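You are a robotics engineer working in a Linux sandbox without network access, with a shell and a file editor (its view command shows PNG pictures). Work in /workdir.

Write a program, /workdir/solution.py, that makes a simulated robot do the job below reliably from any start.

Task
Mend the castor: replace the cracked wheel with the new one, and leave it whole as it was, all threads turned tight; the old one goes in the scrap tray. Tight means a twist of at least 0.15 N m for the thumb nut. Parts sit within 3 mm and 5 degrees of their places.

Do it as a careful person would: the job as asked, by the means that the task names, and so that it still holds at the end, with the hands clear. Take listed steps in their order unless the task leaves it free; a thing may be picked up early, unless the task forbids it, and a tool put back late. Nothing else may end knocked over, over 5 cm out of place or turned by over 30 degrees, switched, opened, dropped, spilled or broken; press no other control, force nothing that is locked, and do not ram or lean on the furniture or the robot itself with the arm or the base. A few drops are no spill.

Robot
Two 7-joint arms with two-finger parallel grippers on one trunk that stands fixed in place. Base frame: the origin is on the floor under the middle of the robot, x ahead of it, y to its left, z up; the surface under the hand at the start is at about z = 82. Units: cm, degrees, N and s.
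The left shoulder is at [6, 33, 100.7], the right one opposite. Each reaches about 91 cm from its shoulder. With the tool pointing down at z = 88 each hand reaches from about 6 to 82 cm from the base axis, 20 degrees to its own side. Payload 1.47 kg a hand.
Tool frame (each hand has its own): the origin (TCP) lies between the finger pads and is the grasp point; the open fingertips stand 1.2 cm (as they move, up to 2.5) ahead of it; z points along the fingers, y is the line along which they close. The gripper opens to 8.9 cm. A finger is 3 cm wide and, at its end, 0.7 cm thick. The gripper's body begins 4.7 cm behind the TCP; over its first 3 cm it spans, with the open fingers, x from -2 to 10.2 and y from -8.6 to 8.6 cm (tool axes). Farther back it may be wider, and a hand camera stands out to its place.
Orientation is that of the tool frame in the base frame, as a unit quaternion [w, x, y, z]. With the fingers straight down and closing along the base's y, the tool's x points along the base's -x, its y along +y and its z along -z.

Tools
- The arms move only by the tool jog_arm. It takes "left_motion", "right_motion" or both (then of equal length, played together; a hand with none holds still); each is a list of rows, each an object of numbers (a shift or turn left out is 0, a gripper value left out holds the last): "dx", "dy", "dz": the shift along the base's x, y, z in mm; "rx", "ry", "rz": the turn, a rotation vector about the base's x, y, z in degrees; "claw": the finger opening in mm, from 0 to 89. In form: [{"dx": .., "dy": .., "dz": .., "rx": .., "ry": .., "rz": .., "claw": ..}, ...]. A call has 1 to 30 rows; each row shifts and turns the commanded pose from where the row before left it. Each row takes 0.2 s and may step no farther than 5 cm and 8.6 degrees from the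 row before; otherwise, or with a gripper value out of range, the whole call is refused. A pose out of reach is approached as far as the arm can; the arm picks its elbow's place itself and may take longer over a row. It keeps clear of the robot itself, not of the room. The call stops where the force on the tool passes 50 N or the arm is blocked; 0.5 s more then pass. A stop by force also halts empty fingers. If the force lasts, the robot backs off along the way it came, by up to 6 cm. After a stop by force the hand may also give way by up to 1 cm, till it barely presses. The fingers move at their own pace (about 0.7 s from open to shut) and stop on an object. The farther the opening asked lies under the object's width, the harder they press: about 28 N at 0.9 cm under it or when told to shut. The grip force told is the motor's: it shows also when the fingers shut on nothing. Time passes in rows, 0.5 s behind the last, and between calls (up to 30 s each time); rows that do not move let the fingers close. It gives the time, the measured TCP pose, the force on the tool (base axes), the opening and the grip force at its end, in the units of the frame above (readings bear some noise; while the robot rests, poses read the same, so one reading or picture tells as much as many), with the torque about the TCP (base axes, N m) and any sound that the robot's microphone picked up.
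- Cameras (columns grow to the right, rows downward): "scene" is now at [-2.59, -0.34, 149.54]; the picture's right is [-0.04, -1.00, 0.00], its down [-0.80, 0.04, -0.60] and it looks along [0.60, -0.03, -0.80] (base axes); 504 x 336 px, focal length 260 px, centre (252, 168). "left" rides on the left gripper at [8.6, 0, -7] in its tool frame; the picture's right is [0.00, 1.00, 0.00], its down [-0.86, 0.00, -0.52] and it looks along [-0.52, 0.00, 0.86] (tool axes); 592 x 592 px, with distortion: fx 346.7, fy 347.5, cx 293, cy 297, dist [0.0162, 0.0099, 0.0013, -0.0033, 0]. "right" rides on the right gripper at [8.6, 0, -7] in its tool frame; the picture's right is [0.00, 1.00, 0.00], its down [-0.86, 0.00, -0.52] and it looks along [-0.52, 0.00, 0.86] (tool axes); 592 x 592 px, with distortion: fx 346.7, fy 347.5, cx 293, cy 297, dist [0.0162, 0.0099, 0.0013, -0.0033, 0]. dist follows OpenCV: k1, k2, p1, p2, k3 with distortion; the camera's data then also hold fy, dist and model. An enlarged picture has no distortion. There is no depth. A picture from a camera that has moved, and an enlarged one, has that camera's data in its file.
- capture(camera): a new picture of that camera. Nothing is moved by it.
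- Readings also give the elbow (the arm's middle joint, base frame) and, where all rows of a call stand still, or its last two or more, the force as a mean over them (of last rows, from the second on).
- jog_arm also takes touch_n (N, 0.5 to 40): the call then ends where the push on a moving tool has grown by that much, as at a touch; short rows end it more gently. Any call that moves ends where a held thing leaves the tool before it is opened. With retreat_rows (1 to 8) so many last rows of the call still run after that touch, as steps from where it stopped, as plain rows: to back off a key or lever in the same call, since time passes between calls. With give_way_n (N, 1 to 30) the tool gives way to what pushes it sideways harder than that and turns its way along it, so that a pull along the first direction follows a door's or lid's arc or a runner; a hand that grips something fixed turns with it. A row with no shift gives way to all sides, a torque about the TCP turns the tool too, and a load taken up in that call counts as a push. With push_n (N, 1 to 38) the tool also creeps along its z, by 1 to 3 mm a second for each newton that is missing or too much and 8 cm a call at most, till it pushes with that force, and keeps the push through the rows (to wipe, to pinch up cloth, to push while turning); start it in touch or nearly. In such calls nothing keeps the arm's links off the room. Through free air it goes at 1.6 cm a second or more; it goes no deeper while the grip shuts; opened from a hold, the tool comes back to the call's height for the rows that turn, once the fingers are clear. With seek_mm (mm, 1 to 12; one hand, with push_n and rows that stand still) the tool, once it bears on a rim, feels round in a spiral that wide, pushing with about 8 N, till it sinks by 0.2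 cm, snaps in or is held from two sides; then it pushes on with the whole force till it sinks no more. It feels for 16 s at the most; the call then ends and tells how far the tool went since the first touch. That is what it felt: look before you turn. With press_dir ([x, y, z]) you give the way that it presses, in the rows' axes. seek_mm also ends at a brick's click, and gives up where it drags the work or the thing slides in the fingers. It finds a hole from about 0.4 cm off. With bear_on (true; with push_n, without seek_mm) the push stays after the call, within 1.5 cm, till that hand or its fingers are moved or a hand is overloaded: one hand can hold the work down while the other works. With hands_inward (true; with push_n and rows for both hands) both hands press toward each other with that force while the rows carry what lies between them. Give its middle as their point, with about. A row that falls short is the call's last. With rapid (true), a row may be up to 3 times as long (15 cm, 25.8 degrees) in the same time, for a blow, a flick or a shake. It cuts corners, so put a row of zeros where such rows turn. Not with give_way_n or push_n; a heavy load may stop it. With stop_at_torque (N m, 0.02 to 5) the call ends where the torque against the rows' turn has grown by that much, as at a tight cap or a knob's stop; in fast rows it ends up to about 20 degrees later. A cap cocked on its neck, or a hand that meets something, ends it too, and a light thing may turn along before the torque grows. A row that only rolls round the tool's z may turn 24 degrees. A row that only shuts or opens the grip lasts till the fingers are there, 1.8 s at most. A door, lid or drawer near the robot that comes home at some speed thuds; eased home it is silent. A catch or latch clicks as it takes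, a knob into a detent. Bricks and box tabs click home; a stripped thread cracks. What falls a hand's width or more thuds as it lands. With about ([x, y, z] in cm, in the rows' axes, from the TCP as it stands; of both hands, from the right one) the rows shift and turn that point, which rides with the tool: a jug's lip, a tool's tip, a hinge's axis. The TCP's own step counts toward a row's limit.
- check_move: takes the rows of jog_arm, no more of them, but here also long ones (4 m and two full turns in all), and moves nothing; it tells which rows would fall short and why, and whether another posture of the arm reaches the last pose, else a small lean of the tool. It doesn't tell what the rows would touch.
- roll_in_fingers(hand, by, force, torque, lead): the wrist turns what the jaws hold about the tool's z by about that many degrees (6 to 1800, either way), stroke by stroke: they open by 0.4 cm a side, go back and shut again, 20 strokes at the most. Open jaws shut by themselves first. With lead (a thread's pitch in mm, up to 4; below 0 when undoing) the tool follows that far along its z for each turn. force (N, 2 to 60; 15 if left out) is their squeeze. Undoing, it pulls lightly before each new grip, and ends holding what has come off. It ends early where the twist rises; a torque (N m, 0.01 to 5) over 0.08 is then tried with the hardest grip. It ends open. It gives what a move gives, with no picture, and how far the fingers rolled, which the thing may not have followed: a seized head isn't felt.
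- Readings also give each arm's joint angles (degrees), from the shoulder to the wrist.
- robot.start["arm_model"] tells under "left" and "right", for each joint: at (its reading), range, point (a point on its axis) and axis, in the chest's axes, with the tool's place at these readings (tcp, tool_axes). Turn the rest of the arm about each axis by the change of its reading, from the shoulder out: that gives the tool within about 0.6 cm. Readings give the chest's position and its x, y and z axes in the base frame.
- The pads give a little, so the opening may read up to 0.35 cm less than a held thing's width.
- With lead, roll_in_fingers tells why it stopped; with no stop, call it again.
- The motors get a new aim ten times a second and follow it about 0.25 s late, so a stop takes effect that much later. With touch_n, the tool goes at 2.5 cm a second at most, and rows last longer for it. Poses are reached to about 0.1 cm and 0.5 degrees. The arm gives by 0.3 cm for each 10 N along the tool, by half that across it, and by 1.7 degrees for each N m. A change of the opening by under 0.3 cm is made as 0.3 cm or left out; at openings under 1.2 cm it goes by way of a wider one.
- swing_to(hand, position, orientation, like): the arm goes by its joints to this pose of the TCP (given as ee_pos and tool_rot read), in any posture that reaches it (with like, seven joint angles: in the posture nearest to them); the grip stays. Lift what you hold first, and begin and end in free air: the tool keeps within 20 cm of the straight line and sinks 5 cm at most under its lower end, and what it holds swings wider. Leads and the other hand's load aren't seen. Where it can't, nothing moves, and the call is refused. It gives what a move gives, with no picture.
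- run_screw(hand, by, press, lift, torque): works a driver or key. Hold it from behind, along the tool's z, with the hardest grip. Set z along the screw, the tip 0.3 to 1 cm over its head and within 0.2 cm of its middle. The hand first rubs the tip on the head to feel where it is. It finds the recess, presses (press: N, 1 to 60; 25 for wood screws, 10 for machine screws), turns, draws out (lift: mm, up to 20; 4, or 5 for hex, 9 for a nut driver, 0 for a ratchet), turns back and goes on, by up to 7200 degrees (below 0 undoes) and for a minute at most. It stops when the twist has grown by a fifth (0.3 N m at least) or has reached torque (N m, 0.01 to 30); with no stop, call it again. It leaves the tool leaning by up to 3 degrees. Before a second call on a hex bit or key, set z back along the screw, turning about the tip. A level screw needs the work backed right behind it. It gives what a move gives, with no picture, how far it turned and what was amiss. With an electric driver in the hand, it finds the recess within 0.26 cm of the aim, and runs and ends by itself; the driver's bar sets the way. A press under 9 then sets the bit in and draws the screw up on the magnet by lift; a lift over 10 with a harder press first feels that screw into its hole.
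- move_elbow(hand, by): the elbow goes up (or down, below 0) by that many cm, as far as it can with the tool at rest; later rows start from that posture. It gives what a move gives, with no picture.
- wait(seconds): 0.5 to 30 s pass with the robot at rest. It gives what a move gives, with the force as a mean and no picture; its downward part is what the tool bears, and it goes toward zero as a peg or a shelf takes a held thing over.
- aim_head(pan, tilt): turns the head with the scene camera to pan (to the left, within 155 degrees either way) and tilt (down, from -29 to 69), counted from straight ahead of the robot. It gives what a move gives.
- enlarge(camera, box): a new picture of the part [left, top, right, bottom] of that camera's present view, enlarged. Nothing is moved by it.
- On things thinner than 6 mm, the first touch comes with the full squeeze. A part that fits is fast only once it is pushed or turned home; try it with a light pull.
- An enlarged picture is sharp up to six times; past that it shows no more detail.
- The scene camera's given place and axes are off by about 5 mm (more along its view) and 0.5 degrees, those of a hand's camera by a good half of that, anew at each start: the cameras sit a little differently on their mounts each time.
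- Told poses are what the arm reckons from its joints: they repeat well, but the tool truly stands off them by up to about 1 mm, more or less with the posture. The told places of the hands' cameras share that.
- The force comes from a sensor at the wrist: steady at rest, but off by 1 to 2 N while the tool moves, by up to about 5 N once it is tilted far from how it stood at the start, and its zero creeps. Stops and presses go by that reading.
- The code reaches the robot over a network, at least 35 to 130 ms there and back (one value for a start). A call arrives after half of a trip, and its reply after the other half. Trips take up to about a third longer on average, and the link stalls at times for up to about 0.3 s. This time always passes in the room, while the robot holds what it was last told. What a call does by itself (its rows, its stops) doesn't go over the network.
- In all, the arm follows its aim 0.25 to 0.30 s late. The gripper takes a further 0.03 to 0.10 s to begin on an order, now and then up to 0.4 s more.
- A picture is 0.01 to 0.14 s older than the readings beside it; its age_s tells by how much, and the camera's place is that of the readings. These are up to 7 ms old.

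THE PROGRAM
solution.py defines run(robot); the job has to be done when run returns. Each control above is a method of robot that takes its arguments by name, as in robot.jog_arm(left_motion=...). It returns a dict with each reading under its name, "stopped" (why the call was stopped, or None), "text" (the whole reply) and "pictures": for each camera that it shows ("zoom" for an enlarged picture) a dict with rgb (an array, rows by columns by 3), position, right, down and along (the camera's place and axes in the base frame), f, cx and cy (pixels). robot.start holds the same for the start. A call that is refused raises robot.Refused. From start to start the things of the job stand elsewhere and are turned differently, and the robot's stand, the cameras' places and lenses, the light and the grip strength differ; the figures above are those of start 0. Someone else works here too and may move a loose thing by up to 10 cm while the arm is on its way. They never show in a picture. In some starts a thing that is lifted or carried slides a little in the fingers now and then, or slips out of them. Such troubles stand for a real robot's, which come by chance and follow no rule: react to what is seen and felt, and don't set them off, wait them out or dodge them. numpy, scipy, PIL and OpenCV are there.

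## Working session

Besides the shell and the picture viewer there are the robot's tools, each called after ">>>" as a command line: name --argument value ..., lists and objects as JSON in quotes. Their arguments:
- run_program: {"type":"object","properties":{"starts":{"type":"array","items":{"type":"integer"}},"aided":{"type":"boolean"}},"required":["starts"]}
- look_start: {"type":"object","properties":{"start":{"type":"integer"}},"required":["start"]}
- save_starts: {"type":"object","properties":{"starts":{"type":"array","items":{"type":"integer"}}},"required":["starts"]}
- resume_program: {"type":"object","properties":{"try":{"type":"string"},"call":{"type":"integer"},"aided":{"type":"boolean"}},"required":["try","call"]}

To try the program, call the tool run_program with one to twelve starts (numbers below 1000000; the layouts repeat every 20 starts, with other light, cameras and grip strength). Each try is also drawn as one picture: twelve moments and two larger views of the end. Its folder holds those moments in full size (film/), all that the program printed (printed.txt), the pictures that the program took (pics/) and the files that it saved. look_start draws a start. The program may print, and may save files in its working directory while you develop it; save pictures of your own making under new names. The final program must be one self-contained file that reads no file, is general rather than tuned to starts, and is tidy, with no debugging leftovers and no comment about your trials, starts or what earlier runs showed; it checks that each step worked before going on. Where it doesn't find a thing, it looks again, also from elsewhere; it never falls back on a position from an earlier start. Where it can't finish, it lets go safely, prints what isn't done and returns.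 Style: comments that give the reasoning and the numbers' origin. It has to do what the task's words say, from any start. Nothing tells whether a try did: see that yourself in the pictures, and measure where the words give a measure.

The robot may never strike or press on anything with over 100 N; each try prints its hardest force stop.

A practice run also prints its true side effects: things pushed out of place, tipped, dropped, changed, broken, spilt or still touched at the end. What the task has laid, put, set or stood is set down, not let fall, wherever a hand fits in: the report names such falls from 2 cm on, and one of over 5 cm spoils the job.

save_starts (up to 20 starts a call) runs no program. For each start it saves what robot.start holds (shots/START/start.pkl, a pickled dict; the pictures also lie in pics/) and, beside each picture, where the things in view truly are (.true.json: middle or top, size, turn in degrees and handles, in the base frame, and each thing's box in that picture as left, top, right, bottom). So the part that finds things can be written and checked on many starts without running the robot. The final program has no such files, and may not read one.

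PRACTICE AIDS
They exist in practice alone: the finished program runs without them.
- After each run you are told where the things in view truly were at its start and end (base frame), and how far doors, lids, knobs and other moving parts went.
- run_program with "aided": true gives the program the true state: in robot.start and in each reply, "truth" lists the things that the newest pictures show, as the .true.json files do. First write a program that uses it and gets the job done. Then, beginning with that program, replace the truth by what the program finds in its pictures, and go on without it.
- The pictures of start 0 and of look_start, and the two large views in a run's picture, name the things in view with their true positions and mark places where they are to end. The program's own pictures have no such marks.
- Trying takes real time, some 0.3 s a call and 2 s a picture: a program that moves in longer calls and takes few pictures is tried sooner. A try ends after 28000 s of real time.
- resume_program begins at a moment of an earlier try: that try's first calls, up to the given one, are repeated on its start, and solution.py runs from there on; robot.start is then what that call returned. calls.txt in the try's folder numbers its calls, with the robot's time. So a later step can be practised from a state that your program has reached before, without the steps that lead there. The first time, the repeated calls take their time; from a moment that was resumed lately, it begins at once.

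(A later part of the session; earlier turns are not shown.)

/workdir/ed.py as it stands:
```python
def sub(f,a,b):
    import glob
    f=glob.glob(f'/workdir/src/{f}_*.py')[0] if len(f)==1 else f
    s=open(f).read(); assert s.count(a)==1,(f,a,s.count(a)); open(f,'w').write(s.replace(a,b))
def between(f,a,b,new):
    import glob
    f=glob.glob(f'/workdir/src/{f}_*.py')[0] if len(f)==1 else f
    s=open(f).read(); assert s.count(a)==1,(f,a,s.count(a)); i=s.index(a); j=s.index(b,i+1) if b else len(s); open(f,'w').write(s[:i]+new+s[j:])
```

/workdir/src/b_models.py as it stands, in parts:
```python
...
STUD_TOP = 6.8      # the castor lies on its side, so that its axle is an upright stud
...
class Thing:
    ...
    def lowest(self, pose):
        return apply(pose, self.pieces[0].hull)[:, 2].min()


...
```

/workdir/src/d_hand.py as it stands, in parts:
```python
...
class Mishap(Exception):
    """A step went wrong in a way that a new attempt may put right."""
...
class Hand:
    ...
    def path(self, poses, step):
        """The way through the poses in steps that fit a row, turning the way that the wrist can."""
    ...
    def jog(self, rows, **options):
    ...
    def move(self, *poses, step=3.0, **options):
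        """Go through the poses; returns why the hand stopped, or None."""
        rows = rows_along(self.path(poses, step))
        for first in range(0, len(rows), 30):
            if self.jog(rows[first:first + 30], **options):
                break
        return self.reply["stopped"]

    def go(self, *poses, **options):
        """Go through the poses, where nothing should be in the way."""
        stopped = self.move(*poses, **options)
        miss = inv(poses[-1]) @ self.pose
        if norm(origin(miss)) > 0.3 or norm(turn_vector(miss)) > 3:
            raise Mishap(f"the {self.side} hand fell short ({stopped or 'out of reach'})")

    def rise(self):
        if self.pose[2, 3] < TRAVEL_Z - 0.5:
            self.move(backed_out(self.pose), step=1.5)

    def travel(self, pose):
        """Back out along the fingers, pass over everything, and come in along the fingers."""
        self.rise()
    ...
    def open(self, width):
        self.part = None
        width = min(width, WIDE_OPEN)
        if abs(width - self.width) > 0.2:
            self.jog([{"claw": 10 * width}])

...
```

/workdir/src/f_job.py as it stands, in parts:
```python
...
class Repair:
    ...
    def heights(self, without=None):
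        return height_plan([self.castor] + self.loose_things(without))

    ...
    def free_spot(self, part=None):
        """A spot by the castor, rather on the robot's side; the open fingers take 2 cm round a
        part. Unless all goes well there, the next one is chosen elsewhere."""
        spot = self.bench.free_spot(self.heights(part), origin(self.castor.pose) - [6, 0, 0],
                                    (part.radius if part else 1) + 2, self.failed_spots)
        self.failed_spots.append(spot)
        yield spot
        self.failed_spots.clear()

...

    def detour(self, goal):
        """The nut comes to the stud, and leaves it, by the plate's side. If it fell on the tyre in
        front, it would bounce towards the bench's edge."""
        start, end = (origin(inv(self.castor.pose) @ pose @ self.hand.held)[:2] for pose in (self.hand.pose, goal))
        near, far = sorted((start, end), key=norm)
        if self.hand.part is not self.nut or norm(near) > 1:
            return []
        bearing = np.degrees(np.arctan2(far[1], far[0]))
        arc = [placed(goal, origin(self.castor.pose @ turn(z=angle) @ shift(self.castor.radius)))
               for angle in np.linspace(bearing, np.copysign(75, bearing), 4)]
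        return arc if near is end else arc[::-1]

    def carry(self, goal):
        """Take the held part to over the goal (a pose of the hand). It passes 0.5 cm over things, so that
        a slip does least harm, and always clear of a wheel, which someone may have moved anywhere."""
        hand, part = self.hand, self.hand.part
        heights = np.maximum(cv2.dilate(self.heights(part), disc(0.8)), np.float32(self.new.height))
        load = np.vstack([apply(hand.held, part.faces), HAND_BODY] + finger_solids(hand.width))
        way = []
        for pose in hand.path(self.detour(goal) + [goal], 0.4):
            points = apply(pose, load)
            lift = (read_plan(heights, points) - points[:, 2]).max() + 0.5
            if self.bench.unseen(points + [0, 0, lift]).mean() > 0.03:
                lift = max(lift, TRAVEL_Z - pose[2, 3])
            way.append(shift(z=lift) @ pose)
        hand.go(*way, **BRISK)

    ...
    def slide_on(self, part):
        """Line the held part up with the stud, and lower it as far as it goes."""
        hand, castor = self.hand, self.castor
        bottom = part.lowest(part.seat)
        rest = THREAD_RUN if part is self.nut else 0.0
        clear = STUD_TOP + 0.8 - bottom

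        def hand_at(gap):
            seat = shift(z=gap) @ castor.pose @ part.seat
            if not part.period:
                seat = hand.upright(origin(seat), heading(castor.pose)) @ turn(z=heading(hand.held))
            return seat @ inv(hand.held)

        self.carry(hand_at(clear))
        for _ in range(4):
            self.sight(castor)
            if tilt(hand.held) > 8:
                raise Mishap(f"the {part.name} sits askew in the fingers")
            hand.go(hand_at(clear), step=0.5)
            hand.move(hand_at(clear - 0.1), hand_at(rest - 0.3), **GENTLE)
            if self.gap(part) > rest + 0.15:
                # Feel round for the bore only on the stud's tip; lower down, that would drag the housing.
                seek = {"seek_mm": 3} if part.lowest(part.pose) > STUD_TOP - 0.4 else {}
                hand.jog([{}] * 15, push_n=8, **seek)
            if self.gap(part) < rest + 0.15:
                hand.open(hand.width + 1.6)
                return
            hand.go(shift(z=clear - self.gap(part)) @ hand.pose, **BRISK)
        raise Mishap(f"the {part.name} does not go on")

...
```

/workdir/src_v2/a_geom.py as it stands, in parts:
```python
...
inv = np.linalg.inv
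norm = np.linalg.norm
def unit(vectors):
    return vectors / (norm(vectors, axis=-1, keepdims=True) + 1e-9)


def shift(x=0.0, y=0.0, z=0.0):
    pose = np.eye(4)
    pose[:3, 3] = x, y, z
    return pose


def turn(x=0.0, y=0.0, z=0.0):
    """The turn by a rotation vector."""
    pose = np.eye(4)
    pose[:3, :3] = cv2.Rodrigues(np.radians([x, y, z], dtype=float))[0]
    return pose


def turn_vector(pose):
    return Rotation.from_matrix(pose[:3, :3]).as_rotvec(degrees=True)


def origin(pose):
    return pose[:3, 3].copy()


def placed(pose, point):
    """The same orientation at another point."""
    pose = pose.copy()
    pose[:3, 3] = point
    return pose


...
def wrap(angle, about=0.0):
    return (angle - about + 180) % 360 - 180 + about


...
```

```bash
cd /workdir; grep -n "push_n': 8" runs/0{18,19,29}_start*/log.txt runs/03*_start*/log.txt | cut -c1-220; sed -n 638,665p runs/035_start37/log.txt | cut -c1-190
```

```text
runs/018_start1/log.txt:212:  #136 t397 jog_ l n5 {'push_n': 8, 'seek_mm': 3} [39.75, 7.01, 89.35] h-0.1 t0.5 j7 -141.7 w4.99 g27.7 F[-0.7, -0.9, 0.7] stopped in row 5 (left hand): it sank and bears again, or is held fro
runs/019_start18/log.txt:213:  #150 t497 jog_ r n5 {'push_n': 8, 'seek_mm': 3} [53.66, -0.13, 87.11] h66.8 t0.6 j7 149.9 w5.4 g27.4 F[0.4, -0.1, 0.0] stopped in row 5 (right hand): it sank and bears again, or is held fro
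runs/019_start18/log.txt:353:  #240 t704 jog_ l n5 {'push_n': 8, 'seek_mm': 3} [53.86, 0.15, 90.96] h44.8 t3.3 j7 -102.3 w2.67 g27.8 F[-0.1, 0.1, 0.8] stopped in row 5 (left hand): it sank and bears again, or is held fro
runs/019_start2/log.txt:192:  #125 t421 jog_ r n5 {'push_n': 8, 'seek_mm': 3} [42.87, -13.2, 87.23] h0.5 t0.7 j7 -153.1 w5.56 g27.8 F[-1.4, -2.7, 2.0] stopped in row 5 (right hand): it sank and bears again, or is held fr
runs/019_start3/log.txt:313:  #201 t605 jog_ r n5 {'push_n': 8, 'seek_mm': 3} [47.87, -8.02, 87.19] h1.0 t0.9 j7 -146.7 w5.5 g28.4 F[1.1, -0.7, -0.5] stopped in row 5 (right hand): it sank and bears again, or is held fro
runs/019_start4/log.txt:240:  #157 t457 jog_ r n5 {'push_n': 8, 'seek_mm': 3} [54.54, -2.98, 89.27] h1.0 t0.6 j7 -136.2 w4.99 g27.9 F[-0.3, 0.1, 0.3] stopped in row 5 (right hand): it sank and bears again, or is held fro
runs/019_start5/log.txt:178:  #116 t380 jog_ r n5 {'push_n': 8, 'seek_mm': 3} [37.96, -3.13, 87.2] h-0.1 t0.3 j7 -136.6 w5.36 g27.6 F[-0.6, -0.8, 1.6] stopped in row 5 (right hand): it sank and bears again, or is held fr
runs/019_start5/log.txt:211:  #134 t413 jog_ r n5 {'push_n': 8, 'seek_mm': 3} [39.72, -3.13, 89.35] h0.7 t0.7 j7 -138.1 w5.01 g28.4 F[-0.1, -0.1, 0.7] stopped in row 5 (right hand): it sank and bears again, or is held fr
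runs/019_start5/log.txt:244:  #152 t445 jog_ r n5 {'push_n': 8, 'seek_mm': 3} [37.89, -3.17, 91.19] h0.5 t1.2 j7 -139.3 w2.76 g27.8 F[-1.1, -0.8, 1.6] stopped in row 5 (right hand): it sank and bears again, or is held fr
runs/019_start6/log.txt:237:  #150 t435 jog_ r n5 {'push_n': 8, 'seek_mm': 3} [44.53, -3.0, 89.27] h0.5 t0.6 j7 -138.9 w5.01 g27.6 F[0.4, -0.2, 0.8] stopped in row 5 (right hand): it sank and bears again, or is held from
runs/029_start10/log.txt:224:  #153 t416 jog_ l n5 {'push_n': 8, 'seek_mm': 3} [39.63, 2.04, 89.31] h-0.3 t0.5 j7 -137.3 w4.99 g27.7 F[0.2, -0.4, 1.1] stopped in row 5 (left hand): it sank and bears again, or is held fro
runs/029_start10/log.txt:257:  #172 t448 jog_ l n5 {'push_n': 8, 'seek_mm': 3} [37.95, 2.01, 91.22] h-0.2 t0.7 j7 -136.9 w2.81 g27.8 F[-0.4, 0.3, 0.2] stopped in row 5 (left hand): it sank and bears again, or is held fro
runs/029_start11/log.txt:230:  #161 t520 jog_ r n5 {'push_n': 8, 'seek_mm': 3} [52.95, -2.99, 87.29] h0.8 t0.9 j7 -147.7 w5.49 g27.9 F[0.8, -0.5, -0.7] stopped in row 5 (right hand): it sank and bears again, or is held f
runs/029_start11/log.txt:263:  #180 t555 jog_ r n5 {'push_n': 8, 'seek_mm': 3} [54.79, -3.05, 89.3] h0.3 t0.1 j7 -147.4 w5.0 g28.1 F[-0.2, 0.0, 0.4] stopped in row 5 (right hand): it sank and bears again, or is held from
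runs/029_start12/log.txt:211:  #148 t470 jog_ r n5 {'push_n': 8, 'seek_mm': 3} [37.94, -8.13, 87.18] h0.8 t0.5 j7 -100.4 w5.47 g28.0 F[0.7, 0.4, 0.7] stopped in row 5 (right hand): it sank and bears again, or is held fro
runs/029_start12/log.txt:244:  #167 t516 jog_ r n5 {'push_n': 8, 'seek_mm': 3} [39.69, -8.25, 89.38] h1.1 t0.3 j7 -102.3 w4.99 g27.7 F[-2.5, 1.0, 8.1]  
runs/029_start12/log.txt:277:  #186 t548 jog_ r n5 {'push_n': 8, 'seek_mm': 3} [37.97, -8.24, 91.26] h1.9 t1.1 j7 -102.2 w2.68 g28.7 F[0.8, 0.4, 0.4] stopped in row 5 (right hand): it sank and bears again, or is held fro
runs/029_start13/log.txt:192:  #134 t398 jog_ l n5 {'push_n': 8, 'seek_mm': 3} [37.86, 2.04, 87.22] h-0.1 t0.7 j7 -134.7 w5.52 g27.8 F[-0.3, 0.0, 1.2] stopped in row 5 (left hand): it sank and bears again, or is held fro
runs/029_start15/log.txt:177:  #120 t387 jog_ r n5 {'push_n': 8, 'seek_mm': 3} [47.79, -3.15, 87.23] h1.6 t0.3 j7 -125.2 w5.61 g27.5 F[0.3, 0.6, 0.5] stopped in row 5 (right hand): it sank and bears again, or is held fro
runs/029_start15/log.txt:210:  #139 t422 jog_ r n5 {'push_n': 8, 'seek_mm': 3} [49.61, -3.1, 89.27] h1.1 t0.4 j7 -125.9 w5.01 g27.7 F[-0.7, 0.2, 0.6] stopped in row 5 (right hand): it sank and bears again, or is held fro
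runs/029_start15/log.txt:243:  #158 t454 jog_ r n5 {'push_n': 8, 'seek_mm': 3} [48.01, -3.07, 91.09] h1.1 t2.1 j7 -127.1 w2.67 g27.5 F[-0.4, -0.2, -0.1] stopped in row 5 (right hand): it sank and bears again, or is held 
runs/029_start16/log.txt:192:  #134 t380 jog_ l n5 {'push_n': 8, 'seek_mm': 3} [38.08, 7.04, 87.13] h0.5 t0.3 j7 -140.8 w5.36 g27.5 F[-0.6, 0.8, 0.6] stopped in row 5 (left hand): it sank and bears again, or is held from
runs/029_start17/log.txt:198:  #135 t435 jog_ l n5 {'push_n': 8, 'seek_mm': 3} [47.95, 2.07, 87.22] h-0.2 t0.1 j7 -137.4 w5.52 g28.2 F[0.2, -0.2, 1.1] stopped in row 5 (left hand): it sank and bears again, or is held fro
runs/029_start19/log.txt:177:  #120 t383 jog_ r n5 {'push_n': 8, 'seek_mm': 3} [37.98, -8.0, 87.23] h0.7 t1.1 j7 -143.2 w5.57 g27.8 F[-0.1, 0.3, 1.3] stopped in row 5 (right hand): it sank and bears again, or is held fro
runs/029_start19/log.txt:225:  #150 t428 jog_ r n5 {'push_n': 8, 'seek_mm': 3} [39.58, -7.97, 89.33] h0.5 t0.2 j7 -144.5 w5.0 g27.8 F[-0.3, 0.4, 1.7] stopped in row 5 (right hand): it sank and bears again, or is held fro
runs/029_start19/log.txt:258:  #169 t460 jog_ r n5 {'push_n': 8, 'seek_mm': 3} [38.03, -7.91, 91.11] h0.5 t2.1 j7 -141.7 w2.68 g28.0 F[0.2, 0.7, 1.0] stopped in row 5 (right hand): it sank and bears again, or is held fro
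runs/029_start7/log.txt:177:  #120 t390 jog_ r n5 {'push_n': 8, 'seek_mm': 3} [47.9, -3.14, 87.23] h0.8 t0.2 j7 -138.0 w5.55 g27.7 F[0.1, -0.2, 0.6] stopped in row 5 (right hand): it sank and bears again, or is held from
runs/029_start7/log.txt:241:  #157 t457 jog_ r n5 {'push_n': 8, 'seek_mm': 3} [47.84, -3.18, 91.18] h1.7 t1.1 j7 -141.2 w2.68 g27.8 F[-3.8, -2.3, 2.4] stopped in row 5 (right hand): it sank and bears again, or is held fr
runs/029_start8/log.txt:261:  #177 t519 jog_ r n5 {'push_n': 8, 'seek_mm': 3} [52.78, 1.85, 91.1] h1.4 t1.3 j7 -151.4 w2.69 g27.3 F[1.6, 2.3, 6.3]  
runs/029_start9/log.txt:177:  #120 t400 jog_ r n5 {'push_n': 8, 'seek_mm': 3} [42.77, -8.11, 87.08] h-0.0 t0.5 j7 -145.1 w5.51 g27.8 F[-0.7, -0.5, 0.8] stopped in row 5 (right hand): it sank and bears again, or is held f
runs/029_start9/log.txt:241:  #157 t460 jog_ r n5 {'push_n': 8, 'seek_mm': 3} [43.03, -8.09, 91.2] h1.5 t0.5 j7 -147.8 w2.67 g28.1 F[-0.6, 0.0, 0.4] stopped in row 5 (right hand): it sank and bears again, or is held from
runs/032_start9/log.txt:9:  #5 t397 jog_ r n5 {'push_n': 8, 'seek_mm': 3} [42.82, -8.04, 87.09] h1.1 t0.3 j7 -146.0 w5.51 g27.8 F[0.4, 0.0, 0.4] stopped in row 5 (right hand): it sank and bears again, or is held from two
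runs/032_start9/log.txt:28:  #17 t417 jog_ r n15 {'push_n': 8, 'give_way_n': 1} [42.82, -8.06, 89.71] h1.1 t0.2 j7 -146.6 w5.51 g27.6 F[0.9, 0.8, 0.1]  
runs/032_start9/log.txt:37:  #23 t436 jog_ r n5 {'push_n': 8, 'seek_mm': 3} [42.82, -7.99, 87.1] h0.9 t0.5 j7 -145.5 w5.51 g27.5 F[0.1, -0.9, 0.9] stopped in row 5 (right hand): it sank and bears again, or is held from t
runs/032_start9/log.txt:56:  #35 t462 jog_ r n15 {'push_n': 8, 'give_way_n': 1} [42.78, -8.09, 87.09] h1.3 t0.1 j7 -146.4 w5.51 g27.5 F[1.1, -0.7, 5.2]  
runs/032_start9/log.txt:65:  #41 t475 jog_ r n5 {'push_n': 8, 'seek_mm': 3} [42.71, -8.08, 87.08] h1.1 t0.4 j7 -145.9 w5.51 g28.2 F[0.0, -0.4, 0.6] stopped in row 5 (right hand): it sank and bears again, or is held from 
runs/032_start9/log.txt:84:  #53 t496 jog_ r n15 {'push_n': 8, 'give_way_n': 1} [42.71, -8.09, 88.56] h1.1 t0.3 j7 -146.4 w5.51 g28.3 F[0.4, -0.1, -0.6]  
runs/032_start9/log.txt:93:  #59 t508 jog_ r n5 {'push_n': 8, 'seek_mm': 3} [42.71, -8.13, 87.07] h1.1 t0.3 j7 -146.2 w5.51 g28.0 F[0.0, -0.2, -0.1] stopped in row 5 (right hand): it sank and bears again, or is held from
runs/032_start9/log.txt:112:  #71 t531 jog_ r n15 {'push_n': 8, 'give_way_n': 1} [42.65, -8.18, 87.26] h1.7 t0.5 j7 -146.4 w5.51 g27.8 F[0.3, 0.3, -1.0]  
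runs/032_start9/log.txt:154:  #96 t578 jog_ r n5 {'push_n': 8, 'seek_mm': 3} [44.49, -8.02, 90.03] h1.5 t1.0 j7 -147.9 w5.0 g28.2 F[0.2, -0.3, -0.2] stopped in row 5 (right hand): it sank and bears again, or is held from
runs/032_start9/log.txt:173:  #108 t597 jog_ r n15 {'push_n': 8, 'give_way_n': 1} [44.75, -8.02, 91.1] h1.3 t1.2 j7 -148.3 w5.0 g27.8 F[-0.7, 0.2, 8.7]  
runs/032_start9/log.txt:207:  #130 t640 jog_ r n5 {'push_n': 8, 'seek_mm': 3} [44.48, -7.99, 89.97] h2.1 t1.0 j7 -147.6 w5.0 g28.1 F[0.0, -0.5, -0.9] stopped in row 5 (right hand): it sank and bears again, or is held fro
runs/032_start9/log.txt:226:  #142 t659 jog_ r n15 {'push_n': 8, 'give_way_n': 1} [44.45, -8.04, 89.26] h1.7 t1.1 j7 -147.1 w5.0 g27.6 F[0.7, -0.2, 6.9]  
runs/032_start9/log.txt:235:  #148 t672 jog_ r n5 {'push_n': 8, 'seek_mm': 3} [44.36, -8.05, 89.26] h1.7 t1.0 j7 -147.1 w5.0 g27.9 F[0.4, -0.1, 0.3] stopped in row 5 (right hand): it sank and bears again, or is held from
runs/032_start9/log.txt:254:  #160 t693 jog_ r n15 {'push_n': 8, 'give_way_n': 1} [44.54, -8.19, 90.01] h1.1 t0.4 j7 -147.8 w5.0 g27.9 F[0.4, 0.6, 9.1]  
runs/032_start9/log.txt:270:  #168 t708 jog_ r n5 {'push_n': 8, 'seek_mm': 3} [44.36, -8.05, 89.24] h1.7 t1.2 j7 -146.9 w5.0 g27.8 F[0.4, -0.3, 0.1] stopped in row 5 (right hand): it sank and bears again, or is held from
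runs/032_start9/log.txt:297:  #185 t740 jog_ r n5 {'push_n': 8, 'seek_mm': 3} [42.76, -8.14, 91.24] h1.7 t0.5 j7 -147.9 w2.67 g28.0 F[0.0, 0.0, 0.5] stopped in row 5 (right hand): it sank and bears again, or is held from
runs/032_start9/log.txt:316:  #197 t763 jog_ r n15 {'push_n': 8, 'give_way_n': 1} [42.79, -8.19, 91.24] h1.6 t0.4 j7 -148.1 w2.67 g27.9 F[0.8, -0.1, 7.5]  
runs/032_start9/log.txt:349:  #218 t798 jog_ r n5 {'push_n': 8, 'seek_mm': 3} [42.6, -8.26, 91.23] h2.6 t0.4 j7 -149.3 w2.65 g27.5 F[0.0, -0.7, 0.4] stopped in row 5 (right hand): it sank and bears again, or is held from
runs/032_start9/log.txt:368:  #230 t818 jog_ r n15 {'push_n': 8, 'give_way_n': 1} [42.51, -8.26, 91.24] h2.5 t0.4 j7 -149.1 w2.65 g28.3 F[-0.4, -0.2, 7.6]  
runs/032_start9/log.txt:377:  #236 t831 jog_ r n5 {'push_n': 8, 'seek_mm': 3} [42.26, -8.48, 91.21] h3.0 t0.3 j7 -149.7 w2.65 g27.8 F[-0.3, 0.4, 0.1] stopped in row 5 (right hand): it sank and bears again, or is held fro
runs/032_start9/log.txt:411:  #255 t864 jog_ r n5 {'push_n': 8, 'seek_mm': 3} [42.22, -8.54, 91.2] h4.4 t0.6 j7 -151.2 w2.65 g28.1 F[0.1, 0.1, 0.0] stopped in row 5 (right hand): it sank and bears again, or is held from 
runs/035_start24/log.txt:514:  #387 t1051 jog_ r n15 {'push_n': 8} [53.09, -2.96, 87.11] h0.9 t0.6 j7 -122.6 w5.6 g27.7 F[-4.1, -4.3, 10.3]  
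runs/035_start24/log.txt:582:  #434 t1151 jog_ r n15 {'push_n': 8} [54.75, -2.91, 90.14] h0.5 t0.3 j7 -129.5 w5.0 g27.5 F[-1.9, -1.9, 7.6]  
runs/035_start37/log.txt:567:  #446 t1207 jog_ l n15 {'push_n': 8} [48.01, 1.98, 87.22] h-0.2 t0.3 j7 -111.2 w5.43 g27.5 F[-1.2, 2.1, 1.1]  
runs/035_start37/log.txt:633:  #491 t1310 jog_ l n15 {'push_n': 8} [49.81, 1.96, 90.09] h0.5 t0.1 j7 -109.3 w5.01 g28.1 F[-1.3, 3.3, 7.6]  
  #494 t1316 jog_ l n1  [49.78, 1.96, 90.11] h0.5 t0.0 j7 -109.3 w6.61 g0.0 F[-0.5, 0.3, 0.3]  
  #495 t1318 jog_ l n5  [49.78, 1.94, 96.95] h0.5 t0.0 j7 -112.3 w6.61 g0.1 F[0.2, 0.5, 0.6]  
> locate ['cover plate']
  #496 t1318 jog_ l n1  [49.72, 2.0, 96.94] h0.0 t0.0 j7 -112.7 w6.61 g0.1 F[-0.2, 0.4, 0.4]  
  #497 t1319 jog_ l n1  [49.72, 2.01, 97.0] h0.0 t0.0 j7 -112.7 w8.88 g0.1 F[-0.1, 0.4, 0.1]  
  find castor [level] v[498] n25: [47.96, 2.07, -0.0] h-0.1 t0.0 s0.85 0.5s ERR [-0.04, 0.06, -0.0] dyaw -0.1 truetilt 0
  find cover plate [stud] v[498] n21: [49.69, 2.09, 5.26] h-0.9 t1.0 s0.79 0.1s ERR [-0.01, -0.01, -0.04] dyaw 0.1 truetilt 0
Done: put the cover plate back.
> locate ['thumb nut']
  #499 t1322 jog_ l n4  [38.83, 1.33, 96.97] h0.1 t0.2 j7 -101.3 w8.88 g0.1 F[0.0, 0.4, 0.4]  
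  find thumb nut [level] v[500] n81: [38.85, 1.29, 0.66] h-17.4 t0.0 s0.92 0.1s ERR [-0.05, 0.09, -0.04] dyaw 0.0 truetilt 0
> pick ['thumb nut']
> approach ['thumb nut']
  #502 t1324 jog_ l n1  [38.87, 1.32, 96.97] h0.0 t0.0 j7 -101.4 w4.51 g0.1 F[0.0, 0.2, 0.0]  
  #503 t1325 jog_ l n1  [38.87, 1.32, 96.96] h2.3 t0.0 j7 -99.4 w4.51 g0.0 F[-0.1, 0.3, 0.3]  
  #504 t1329 jog_ l n17 {'touch_n': 6} [38.86, 1.26, 88.61] h2.7 t0.1 j7 -95.6 w4.51 g0.1 F[0.1, 0.3, 0.4]  
  find thumb nut [level] v[505] n79: [38.93, 1.27, 0.66] h-16.8 t0.0 s0.94 0.1s ERR [0.03, 0.07, -0.04] dyaw 0.0 truetilt 0
  #506 t1333 jog_ l n16 {'touch_n': 4} [38.94, 1.31, 84.68] h3.2 t0.1 j7 -93.7 w4.51 g0.0 F[-0.2, 0.4, 0.6]  
  GRIP 0.02 [38.85, 1.29, 2.65] h2.6 t0.0 4.5 True
> grip ['thumb nut']
  #507 t1334 jog_ l n1  [38.95, 1.32, 84.68] h3.2 t0.1 j7 -93.7 w2.77 g27.3 F[-0.2, 0.4, 0.2]  
  held [-0.01  0.   -2.04]
> slide_on ['thumb nut']
> carry []
  #508 t1340 jog_ l n30 {'touch_n': 6} [42.93, -3.88, 87.44] h0.1 t0.1 j7 -99.7 w2.77 g28.0 F[-0.1, 0.4, -0.4]  
  #509 t1347 jog_ l n30 {'touch_n': 6} [49.5, -3.78, 88.96] h0.1 t0.1 j7 -107.6 w2.77 g28.0 F[0.0, 0.3, -0.6]  
  #510 t1351 jog_ l n20 {'touch_n': 6} [48.39, 0.07, 92.03] h0.1 t0.0 j7 -109.1 w3.61 g0.1 F[0.0, 0.1, 0.5]  
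Trying again: the thumb nut is not between the fingers.
```

```bash
cd /workdir; cat stats.py; python3 stats.py 29 | head -50
```

```text
import re,sys,glob,numpy as np,collections
D=collections.defaultdict(list)
for r in sys.argv[1:]:
  for f in sorted(glob.glob(f'runs/{int(r):03d}_*/log.txt')):
    for l in open(f):
        m=re.match(r'  find (.*) \[(\w+)\] v\[([\d, ]+)\] n(\d+): (.*) s([\d.]+) ([\d.]+)s ?(.*)',l)
        if not m: continue
        name,kind,v,n,p,s,t,e=m.groups()
        if int(v.split(',')[0])<9: kind='scene'
        elif kind=='level' and int(n)>90: kind='wide'
        err=re.match(r'ERR (\[.*\]) dyaw (\S+)',e)
        D[name,kind].append((float(s),f.split('/')[1][1:].replace('start',''),v,np.array(eval(err[1])+[float(err[2])]) if err else None,p))
for k,L in sorted(D.items()):
    ok=sorted([x for x in L if x[0]>0],key=lambda x:x[0]); E=[x for x in ok if x[3] is not None]
    line=f'{k[0][:9]:9} {k[1]:5} n{len(ok):3} none{len(L)-len(ok):2}'
    if ok: line+=f' s med {np.median([x[0] for x in ok]):.2f} low '+' '.join(f'{x[0]:.2f}@{x[1]}:{x[2].split(",")[0]}' for x in ok[:2])
    if E:
        A=np.array([x[3] for x in E]); w=E[np.linalg.norm(A[:,:3],axis=1).argmax()]
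        line+=f' | mean {A.mean(0).round(2)[:3]} sd {A.std(0).round(2)} worst {w[3][:3]}@{w[1]}:{w[2].split(",")[0]}'
    print(line)
castor    None  n 70 none 0 s med 0.84 low 0.74@29_15:20 0.76@29_15:22 | mean [ 0.01 -0.03  0.07] sd [0.21 0.23 0.27 0.23] worst [-0.25 -0.07  0.59]@29_15:16
castor    level n251 none 0 s med 0.90 low 0.75@29_19:147 0.83@29_12:42 | mean [ 0.02 -0.01  0.  ] sd [0.05 0.05 0.   0.3 ] worst [ 0.31  0.03 -0.  ]@29_19:117
castor    scene n 12 none 0 s med 0.76 low 0.71@29_16:4 0.74@29_12:4
cover pla hand  n 12 none 0 s med 0.96 low 0.93@29_15:136 0.94@29_16:150 | mean [-0.02 -0.01  0.04] sd [0.04 0.05 0.03 0.39] worst [-0.07 -0.04  0.08]@29_7:136
cover pla level n 38 none 1 s med 0.97 low 0.88@29_19:134 0.95@29_13:146 | mean [-0.03 -0.02  0.  ] sd [0.05 0.06 0.   0.27] worst [-0.06 -0.19  0.  ]@29_15:127
cover pla stud  n 36 none 0 s med 0.81 low 0.75@29_12:72 0.76@29_7:72 | mean [-0.   -0.01  0.03] sd [0.04 0.04 0.04 0.34] worst [-0.06 -0.06  0.11]@29_13:157
cover pla wide  n  1 none 0 s med 0.92 low 0.92@29_19:133 | mean [-0.01  0.05  0.  ] sd [0. 0. 0. 0.] worst [-0.01  0.05  0.  ]@29_19:133
cracked w free  n  4 none 0 s med 0.83 low 0.81@29_11:118 0.82@29_12:104 | mean [ 0.02  0.02 -0.01] sd [0.02 0.03 0.03 0.  ] worst [ 0.04  0.05 -0.05]@29_12:104
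cracked w hand  n 12 none 0 s med 0.91 low 0.86@29_15:97 0.89@29_11:138 | mean [-0.01  0.01  0.04] sd [0.05 0.05 0.03 0.  ] worst [-0.13  0.02  0.04]@29_9:97
cracked w level n 24 none 0 s med 0.92 low 0.84@29_12:120 0.89@29_19:106 | mean [-0.04 -0.02 -0.01] sd [0.05 0.04 0.01 0.  ] worst [-0.05 -0.11 -0.01]@29_8:209
cracked w stud  n 25 none 0 s med 0.82 low 0.77@29_15:92 0.78@29_13:106 | mean [ 0.01  0.   -0.04] sd [0.06 0.04 0.01 0.  ] worst [-0.12 -0.06 -0.05]@29_9:87
new wheel hand  n 12 none 0 s med 0.93 low 0.91@29_10:131 0.91@29_11:158 | mean [ 0.04 -0.02  0.01] sd [0.05 0.05 0.03 0.  ] worst [ 0.1  -0.03  0.02]@29_14:131
new wheel level n 24 none 0 s med 0.94 low 0.91@29_13:122 0.92@29_12:141 | mean [-0.02 -0.02 -0.01] sd [0.05 0.06 0.   0.  ] worst [-0.01 -0.16 -0.01]@29_15:108
new wheel scene n 12 none 0 s med 0.73 low 0.69@29_8:4 0.69@29_9:4 | mean [-0.16  0.   -0.01] sd [0.62 0.49 0.   0.  ] worst [-1.12 -1.04 -0.01]@29_15:4
new wheel stud  n 12 none 0 s med 0.85 low 0.81@29_19:125 0.83@29_16:139 | mean [ 0.02 -0.01 -0.06] sd [0.07 0.04 0.04 0.  ] worst [ 0.13 -0.06 -0.11]@29_7:125
scrap tra level n 49 none 0 s med 0.97 low 0.72@29_13:111 0.73@29_10:111 | mean [ 0.02 -0.    0.05] sd [0.05 0.04 0.   0.18] worst [ 0.13 -0.03  0.05]@29_12:125
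scrap tra scene n 12 none 0 s med 0.92 low 0.66@29_16:4 0.87@29_7:4 | mean [-0.04  0.11  0.05] sd [0.61 0.6  0.   0.45] worst [-0.87 -0.9   0.05]@29_15:4
thumb nut free  n  7 none 4 s med 0.55 low 0.52@29_17:230 0.53@29_17:199 | mean [18.22 51.36 83.16] sd [7.36 6.3  2.03 0.  ] worst [ 9.92 64.98 83.07]@29_17:230
thumb nut hand  n 11 none 0 s med 0.93 low 0.87@29_19:166 0.89@29_15:155 | mean [-0.07 -0.01  0.09] sd [0.04 0.05 0.05 0.  ] worst [-0.14 -0.09  0.13]@29_7:154
thumb nut level n 37 none 5 s med 0.96 low 0.55@29_17:279 0.91@29_8:165 | mean [0.71 1.31 2.28] sd [ 4.48  7.93 13.37  0.  ] worst [27.58 48.9  82.49]@29_17:279
thumb nut stud  n139 none 0 s med 0.96 low 0.94@29_15:42 0.94@29_16:26 | mean [ 0.01 -0.01 -0.04] sd [0.04 0.05 0.04 0.  ] worst [-0.05 -0.12 -0.11]@29_8:198
thumb nut wide  n  4 none 0 s med 0.52 low 0.51@29_17:278 0.52@29_17:190 | mean [16.36 40.65 61.73] sd [10.07 23.69 35.61  0.  ] worst [19.05 56.87 82.18]@29_17:190
```

```bash
cd /workdir; for f in runs/0{18,19,29}_start*/log.txt; do grep -n -B3 "not between" $f | cut -c1-150 | sed "s|^|$(basename $(dirname $f)) |"; grep -A40 "not between" $f | grep -m1 "\[free\]" | cut -c1-200; done
```

```text
018_start0 201-> slide_on ['cover plate']
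018_start0 202-> carry []
018_start0 203-  #130 t398 jog_ r n17  [44.55, -2.54, 91.29] h-0.2 t0.3 j7 -132.8 w3.6 g0.0 F[-0.6, -0.6, 0.1] stopped in row 12 (right hand): the held thing lef
018_start0 204:Trying again: the cover plate is not between the fingers.
  find cover plate [free] v[136, 138, 140] n14636: [44.0, -5.16, 1.4] h0.1 t24.9 s0.95 16.7s ERR [-0.0, 0.04, -0.0] dyaw 0.1 truetilt 26
019_start18 313-> slide_on ['thumb nut']
019_start18 314-> carry []
019_start18 315-  #213 t632 jog_ l n12  [47.52, -2.46, 88.81] h44.4 t0.3 j7 -94.5 w1.4 g0.1 F[0.2, -0.2, -0.6] stopped in row 6 (left hand): the held thing left t
019_start18 316:Trying again: the thumb nut is not between the fingers.
  find thumb nut [free] v[219, 221, 223] n64960: [45.4, -3.35, 0.64] h-1.2 t3.6 s0.86 18.1s ERR [-0.0, 0.05, -0.06] dyaw 0.0 truetilt 0
019_start3 251-> slide_on ['new wheel']
019_start3 252-> carry []
019_start3 253-  #160 t527 jog_ r n15  [47.94, -8.08, 92.45] h0.8 t0.3 j7 -147.9 w4.25 g0.0 F[0.0, -0.7, -0.6] stopped in row 15 (right hand): the held thing lef
019_start3 254:Trying again: the new wheel is not between the fingers.
019_start3 --
019_start3 337-> slide_on ['cover plate']
019_start3 338-> carry []
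019_start3 339-  #215 t627 jog_ r n15  [49.71, -8.12, 92.39] h1.0 t0.3 j7 -147.7 w3.55 g0.0 F[0.0, -0.3, -0.8] stopped in row 15 (right hand): the held thing lef
019_start3 340:Trying again: the cover plate is not between the fingers.
  find new wheel [free] v[166, 168, 170] n3504: [48.18, -9.98, 5.04] h-7.5 t89.0 s0.86 1.0s ERR [0.08, -0.08, -0.16] dyaw 0.0 truetilt 90
019_start4 103-  #71 t292 jog_ r n1  [54.63, -3.03, 89.33] h0.3 t0.4 j7 -135.9 w4.99 g27.8 F[0.1, 0.4, 0.3]  
019_start4 104-  held [ 0.05  0.   -2.01]
019_start4 105-  #72 t294 jog_ r n6 {'touch_n': 6} [54.43, -2.35, 91.13] h0.6 t0.6 j7 -136.1 w3.6 g0.1 F[0.4, 0.4, -0.1] stopped in row 5 (right hand): the held 
019_start4 106:Trying again: the cover plate is not between the fingers.
  find cover plate [free] v[78, 80, 82] n8745: [54.68, -3.06, 5.28] h-0.3 t1.4 s0.85 10.8s ERR [-0.02, 0.04, -0.02] dyaw -0.3 truetilt 0
029_start11 154-  #109 t416 jog_ r n1  [52.96, -3.01, 87.22] h0.3 t0.9 j7 -139.0 w5.6 g28.2 F[0.5, -0.6, -0.1]  
029_start11 155-  held [-0.    0.   -1.44]
029_start11 156-  #110 t419 jog_ r n10 {'touch_n': 6} [52.89, -3.05, 91.28] h0.3 t1.0 j7 -140.2 w4.2 g0.1 F[0.7, -0.7, -0.5] stopped in row 9 (right hand): the he
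029_start11 157:Trying again: the cracked wheel is not between the fingers.
  find cracked wheel [free] v[118, 120, 122] n37871: [52.9, -3.0, 3.79] h-1.3 t0.6 s0.81 11.5s ERR [-0.0, -0.0, -0.01] dyaw 0.0 truetilt 0
029_start12 135-  #95 t351 jog_ r n10 {'touch_n': 6} [38.01, -7.99, 92.03] h1.0 t0.6 j7 -143.8 w5.59 g27.4 F[0.5, 0.3, -0.4]  
029_start12 136-> carry []
029_start12 137-  #96 t353 jog_ r n16  [38.04, -2.54, 92.02] h1.0 t0.0 j7 -137.8 w4.2 g0.1 F[0.6, 0.3, -0.1] stopped in row 6 (right hand): the held thing left th
029_start12 138:Trying again: the cracked wheel is not between the fingers.
  find cracked wheel [free] v[104, 106, 108] n39065: [37.84, 0.25, 1.05] h5.7 t0.6 s0.82 13.3s ERR [0.04, 0.05, -0.05] dyaw 0.0 truetilt 180
029_start17 253-> slide_on ['thumb nut']
029_start17 254-> carry []
029_start17 255-  #168 t488 jog_ l n12  [47.89, 1.98, 92.82] h0.2 t0.4 j7 -137.7 w1.45 g0.0 F[-0.2, 0.4, 0.4] stopped in row 12 (left hand): the held thing left t
029_start17 256:Trying again: the thumb nut is not between the fingers.
  find thumb nut [free] v[174, 176, 178] n46947: [59.98, 7.27, 1.14] h-3.0 t87.0 s0.55 14.2s ERR [21.78, 52.77, 81.84] dyaw 0.0 truetilt 90
```

```bash
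cd /workdir; cat ed.py; cat > /tmp/e1.py <<'EOF'
from ed import *
between('d','    def go(self, *poses, **options):','    def rise(self):','''    def go(self, *poses, **options):
        """Go through the poses, where nothing should be in the way. Rows count from the commanded
        pose, which a push leaves some mm off the true one, so it may take a second move."""
        for way in (poses, poses[-1:]):
            stopped = self.move(*way, **options)
            miss = inv(poses[-1]) @ self.pose
            if norm(origin(miss)) < 0.3 and norm(turn_vector(miss)) < 3:
                return
            if stopped:
                break
        raise Mishap(f"the {self.side} hand fell short ({stopped or 'out of reach'})")

''')
sub('f','''        """A spot by the castor, rather on the robot's side; the open fingers take 2 cm round a
        part. Unless all goes well there, the next one is chosen elsewhere."""
        spot = self.bench.free_spot(self.heights(part), origin(self.castor.pose) - [6, 0, 0],
                                    (part.radius if part else 1) + 2, self.failed_spots)
''','''        """A spot by the castor, on the side where the part is, or else on the robot's; the open fingers
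        take 2 cm round a part. Unless all goes well there, the next one is chosen elsewhere."""
        stud = origin(self.castor.pose)[:2]
        side = unit(origin((part or self.castor).pose)[:2] - stud - [3, 0])
        spot = self.bench.free_spot(self.heights(part), stud + 6 * side, (part.radius if part else 1) + 2,
                                    self.failed_spots)
''')
between('f','    def detour(self, goal):','    def carry(self, goal):','''    def detour(self, goal):
        """The nut goes round the castor, and comes to the stud or leaves it by the plate's side.
        If it fell on the tyre in front, it would bounce towards the bench's edge."""
        if self.hand.part is not self.nut:
            return []
        ends = [origin(inv(self.castor.pose) @ pose @ self.hand.held)[:2] for pose in (self.hand.pose, goal)]
        bearings = [np.degrees(np.arctan2(y, x)) for x, y in ends]
        first, last = (own if norm(end) > 1 else np.copysign(75, other)
                       for end, own, other in zip(ends, bearings, bearings[::-1]))
        return [placed(goal, origin(self.castor.pose @ turn(z=angle) @ shift(self.castor.radius)))
                for angle in np.linspace(first, wrap(last, first), 5)]

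''')
sub('f','''                # Feel round for the bore only on the stud's tip; lower down, that would drag the housing.
                seek = {"seek_mm": 3} if part.lowest(part.pose) > STUD_TOP - 0.4 else {}
                hand.jog([{}] * 15, push_n=8, **seek)
''','''                # Feel round for the way in. Once the part is on the stud, a wide spiral would drag the housing.
                hand.jog([{}] * 5, push_n=8, seek_mm=3 if part.lowest(part.pose) > STUD_TOP - 0.4 else 1.5)
''')
EOF
python3 -c "import sys; sys.path.insert(0,'/workdir'); exec(open('/tmp/e1.py').read())"; grep -n "def rise" -B14 src/d_hand.py | head -30; grep -n "def carry" -B3 -A2 src/f_job.py; ./build.sh dev; cat t14.py
```

```text
def sub(f,a,b):
    import glob
    f=glob.glob(f'/workdir/src/{f}_*.py')[0] if len(f)==1 else f
    s=open(f).read(); assert s.count(a)==1,(f,a,s.count(a)); open(f,'w').write(s.replace(a,b))
def between(f,a,b,new):
    import glob
    f=glob.glob(f'/workdir/src/{f}_*.py')[0] if len(f)==1 else f
    s=open(f).read(); assert s.count(a)==1,(f,a,s.count(a)); i=s.index(a); j=s.index(b,i+1) if b else len(s); open(f,'w').write(s[:i]+new+s[j:])
120-        return self.reply["stopped"]
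121-
122-    def go(self, *poses, **options):
123-        """Go through the poses, where nothing should be in the way. Rows count from the commanded
124-        pose, which a push leaves some mm off the true one, so it may take a second move."""
125-        for way in (poses, poses[-1:]):
126-            stopped = self.move(*way, **options)
127-            miss = inv(poses[-1]) @ self.pose
128-            if norm(origin(miss)) < 0.3 and norm(turn_vector(miss)) < 3:
129-                return
130-            if stopped:
131-                break
132-        raise Mishap(f"the {self.side} hand fell short ({stopped or 'out of reach'})")
133-
134:    def rise(self):
225-        return [placed(goal, origin(self.castor.pose @ turn(z=angle) @ shift(self.castor.radius)))
226-                for angle in np.linspace(first, wrap(last, first), 5)]
227-
228:    def carry(self, goal):
229-        """Take the held part to over the goal (a pose of the hand). It passes 0.5 cm over things, so that
230-        a slip does least harm, and always clear of a wheel, which someone may have moved anywhere."""
1498 solution.py
exec(open('devlib.py').read())
ims=[]
for d in sorted(glob.glob('runs/019_*')+glob.glob('runs/029_*')):
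    L=pickle.load(open(d+'/finds.pkl','rb')); T=things()
    for n in ('castor','scrap tray','new wheel'): T[n].pose=[e for e in L if e['name']==n][0]['pose']
    b=Bench.__new__(Bench); b.bare=np.float32(cv2.imread(d+'/plan.png')[::-1,::-1].transpose(1,0,2)[...,0]>100)
    th=[T[n] for n in ('castor','scrap tray','new wheel')]; c=origin(T['castor'].pose); out=[]
    for n in ('thumb nut','cover plate'):
        s=b.free_spot(height_plan(th),c-[6,0,0],T[n].radius+2,[]); T[n].pose=shift(*s[:2],.7); th.append(T[n])
        out.append(((s-c)[:2].round().tolist(),round(norm(s[:2]-[6,33])),round(norm(s[:2]-[6,-33]))))
    hand=open(d+'/log.txt').read().split('CAL ')[1][0]
    print(d[9:],hand,(origin(T['new wheel'].pose)-c)[:2].round(),out)
    ims.append(np.uint8(np.dstack([b.bare*0,height_plan(th)*25+80*(height_plan(th)>0),b.bare*160])).transpose(1,0,2)[::-1,::-1][60:360,100:].copy())
sheet(ims[::3],3,400)
```

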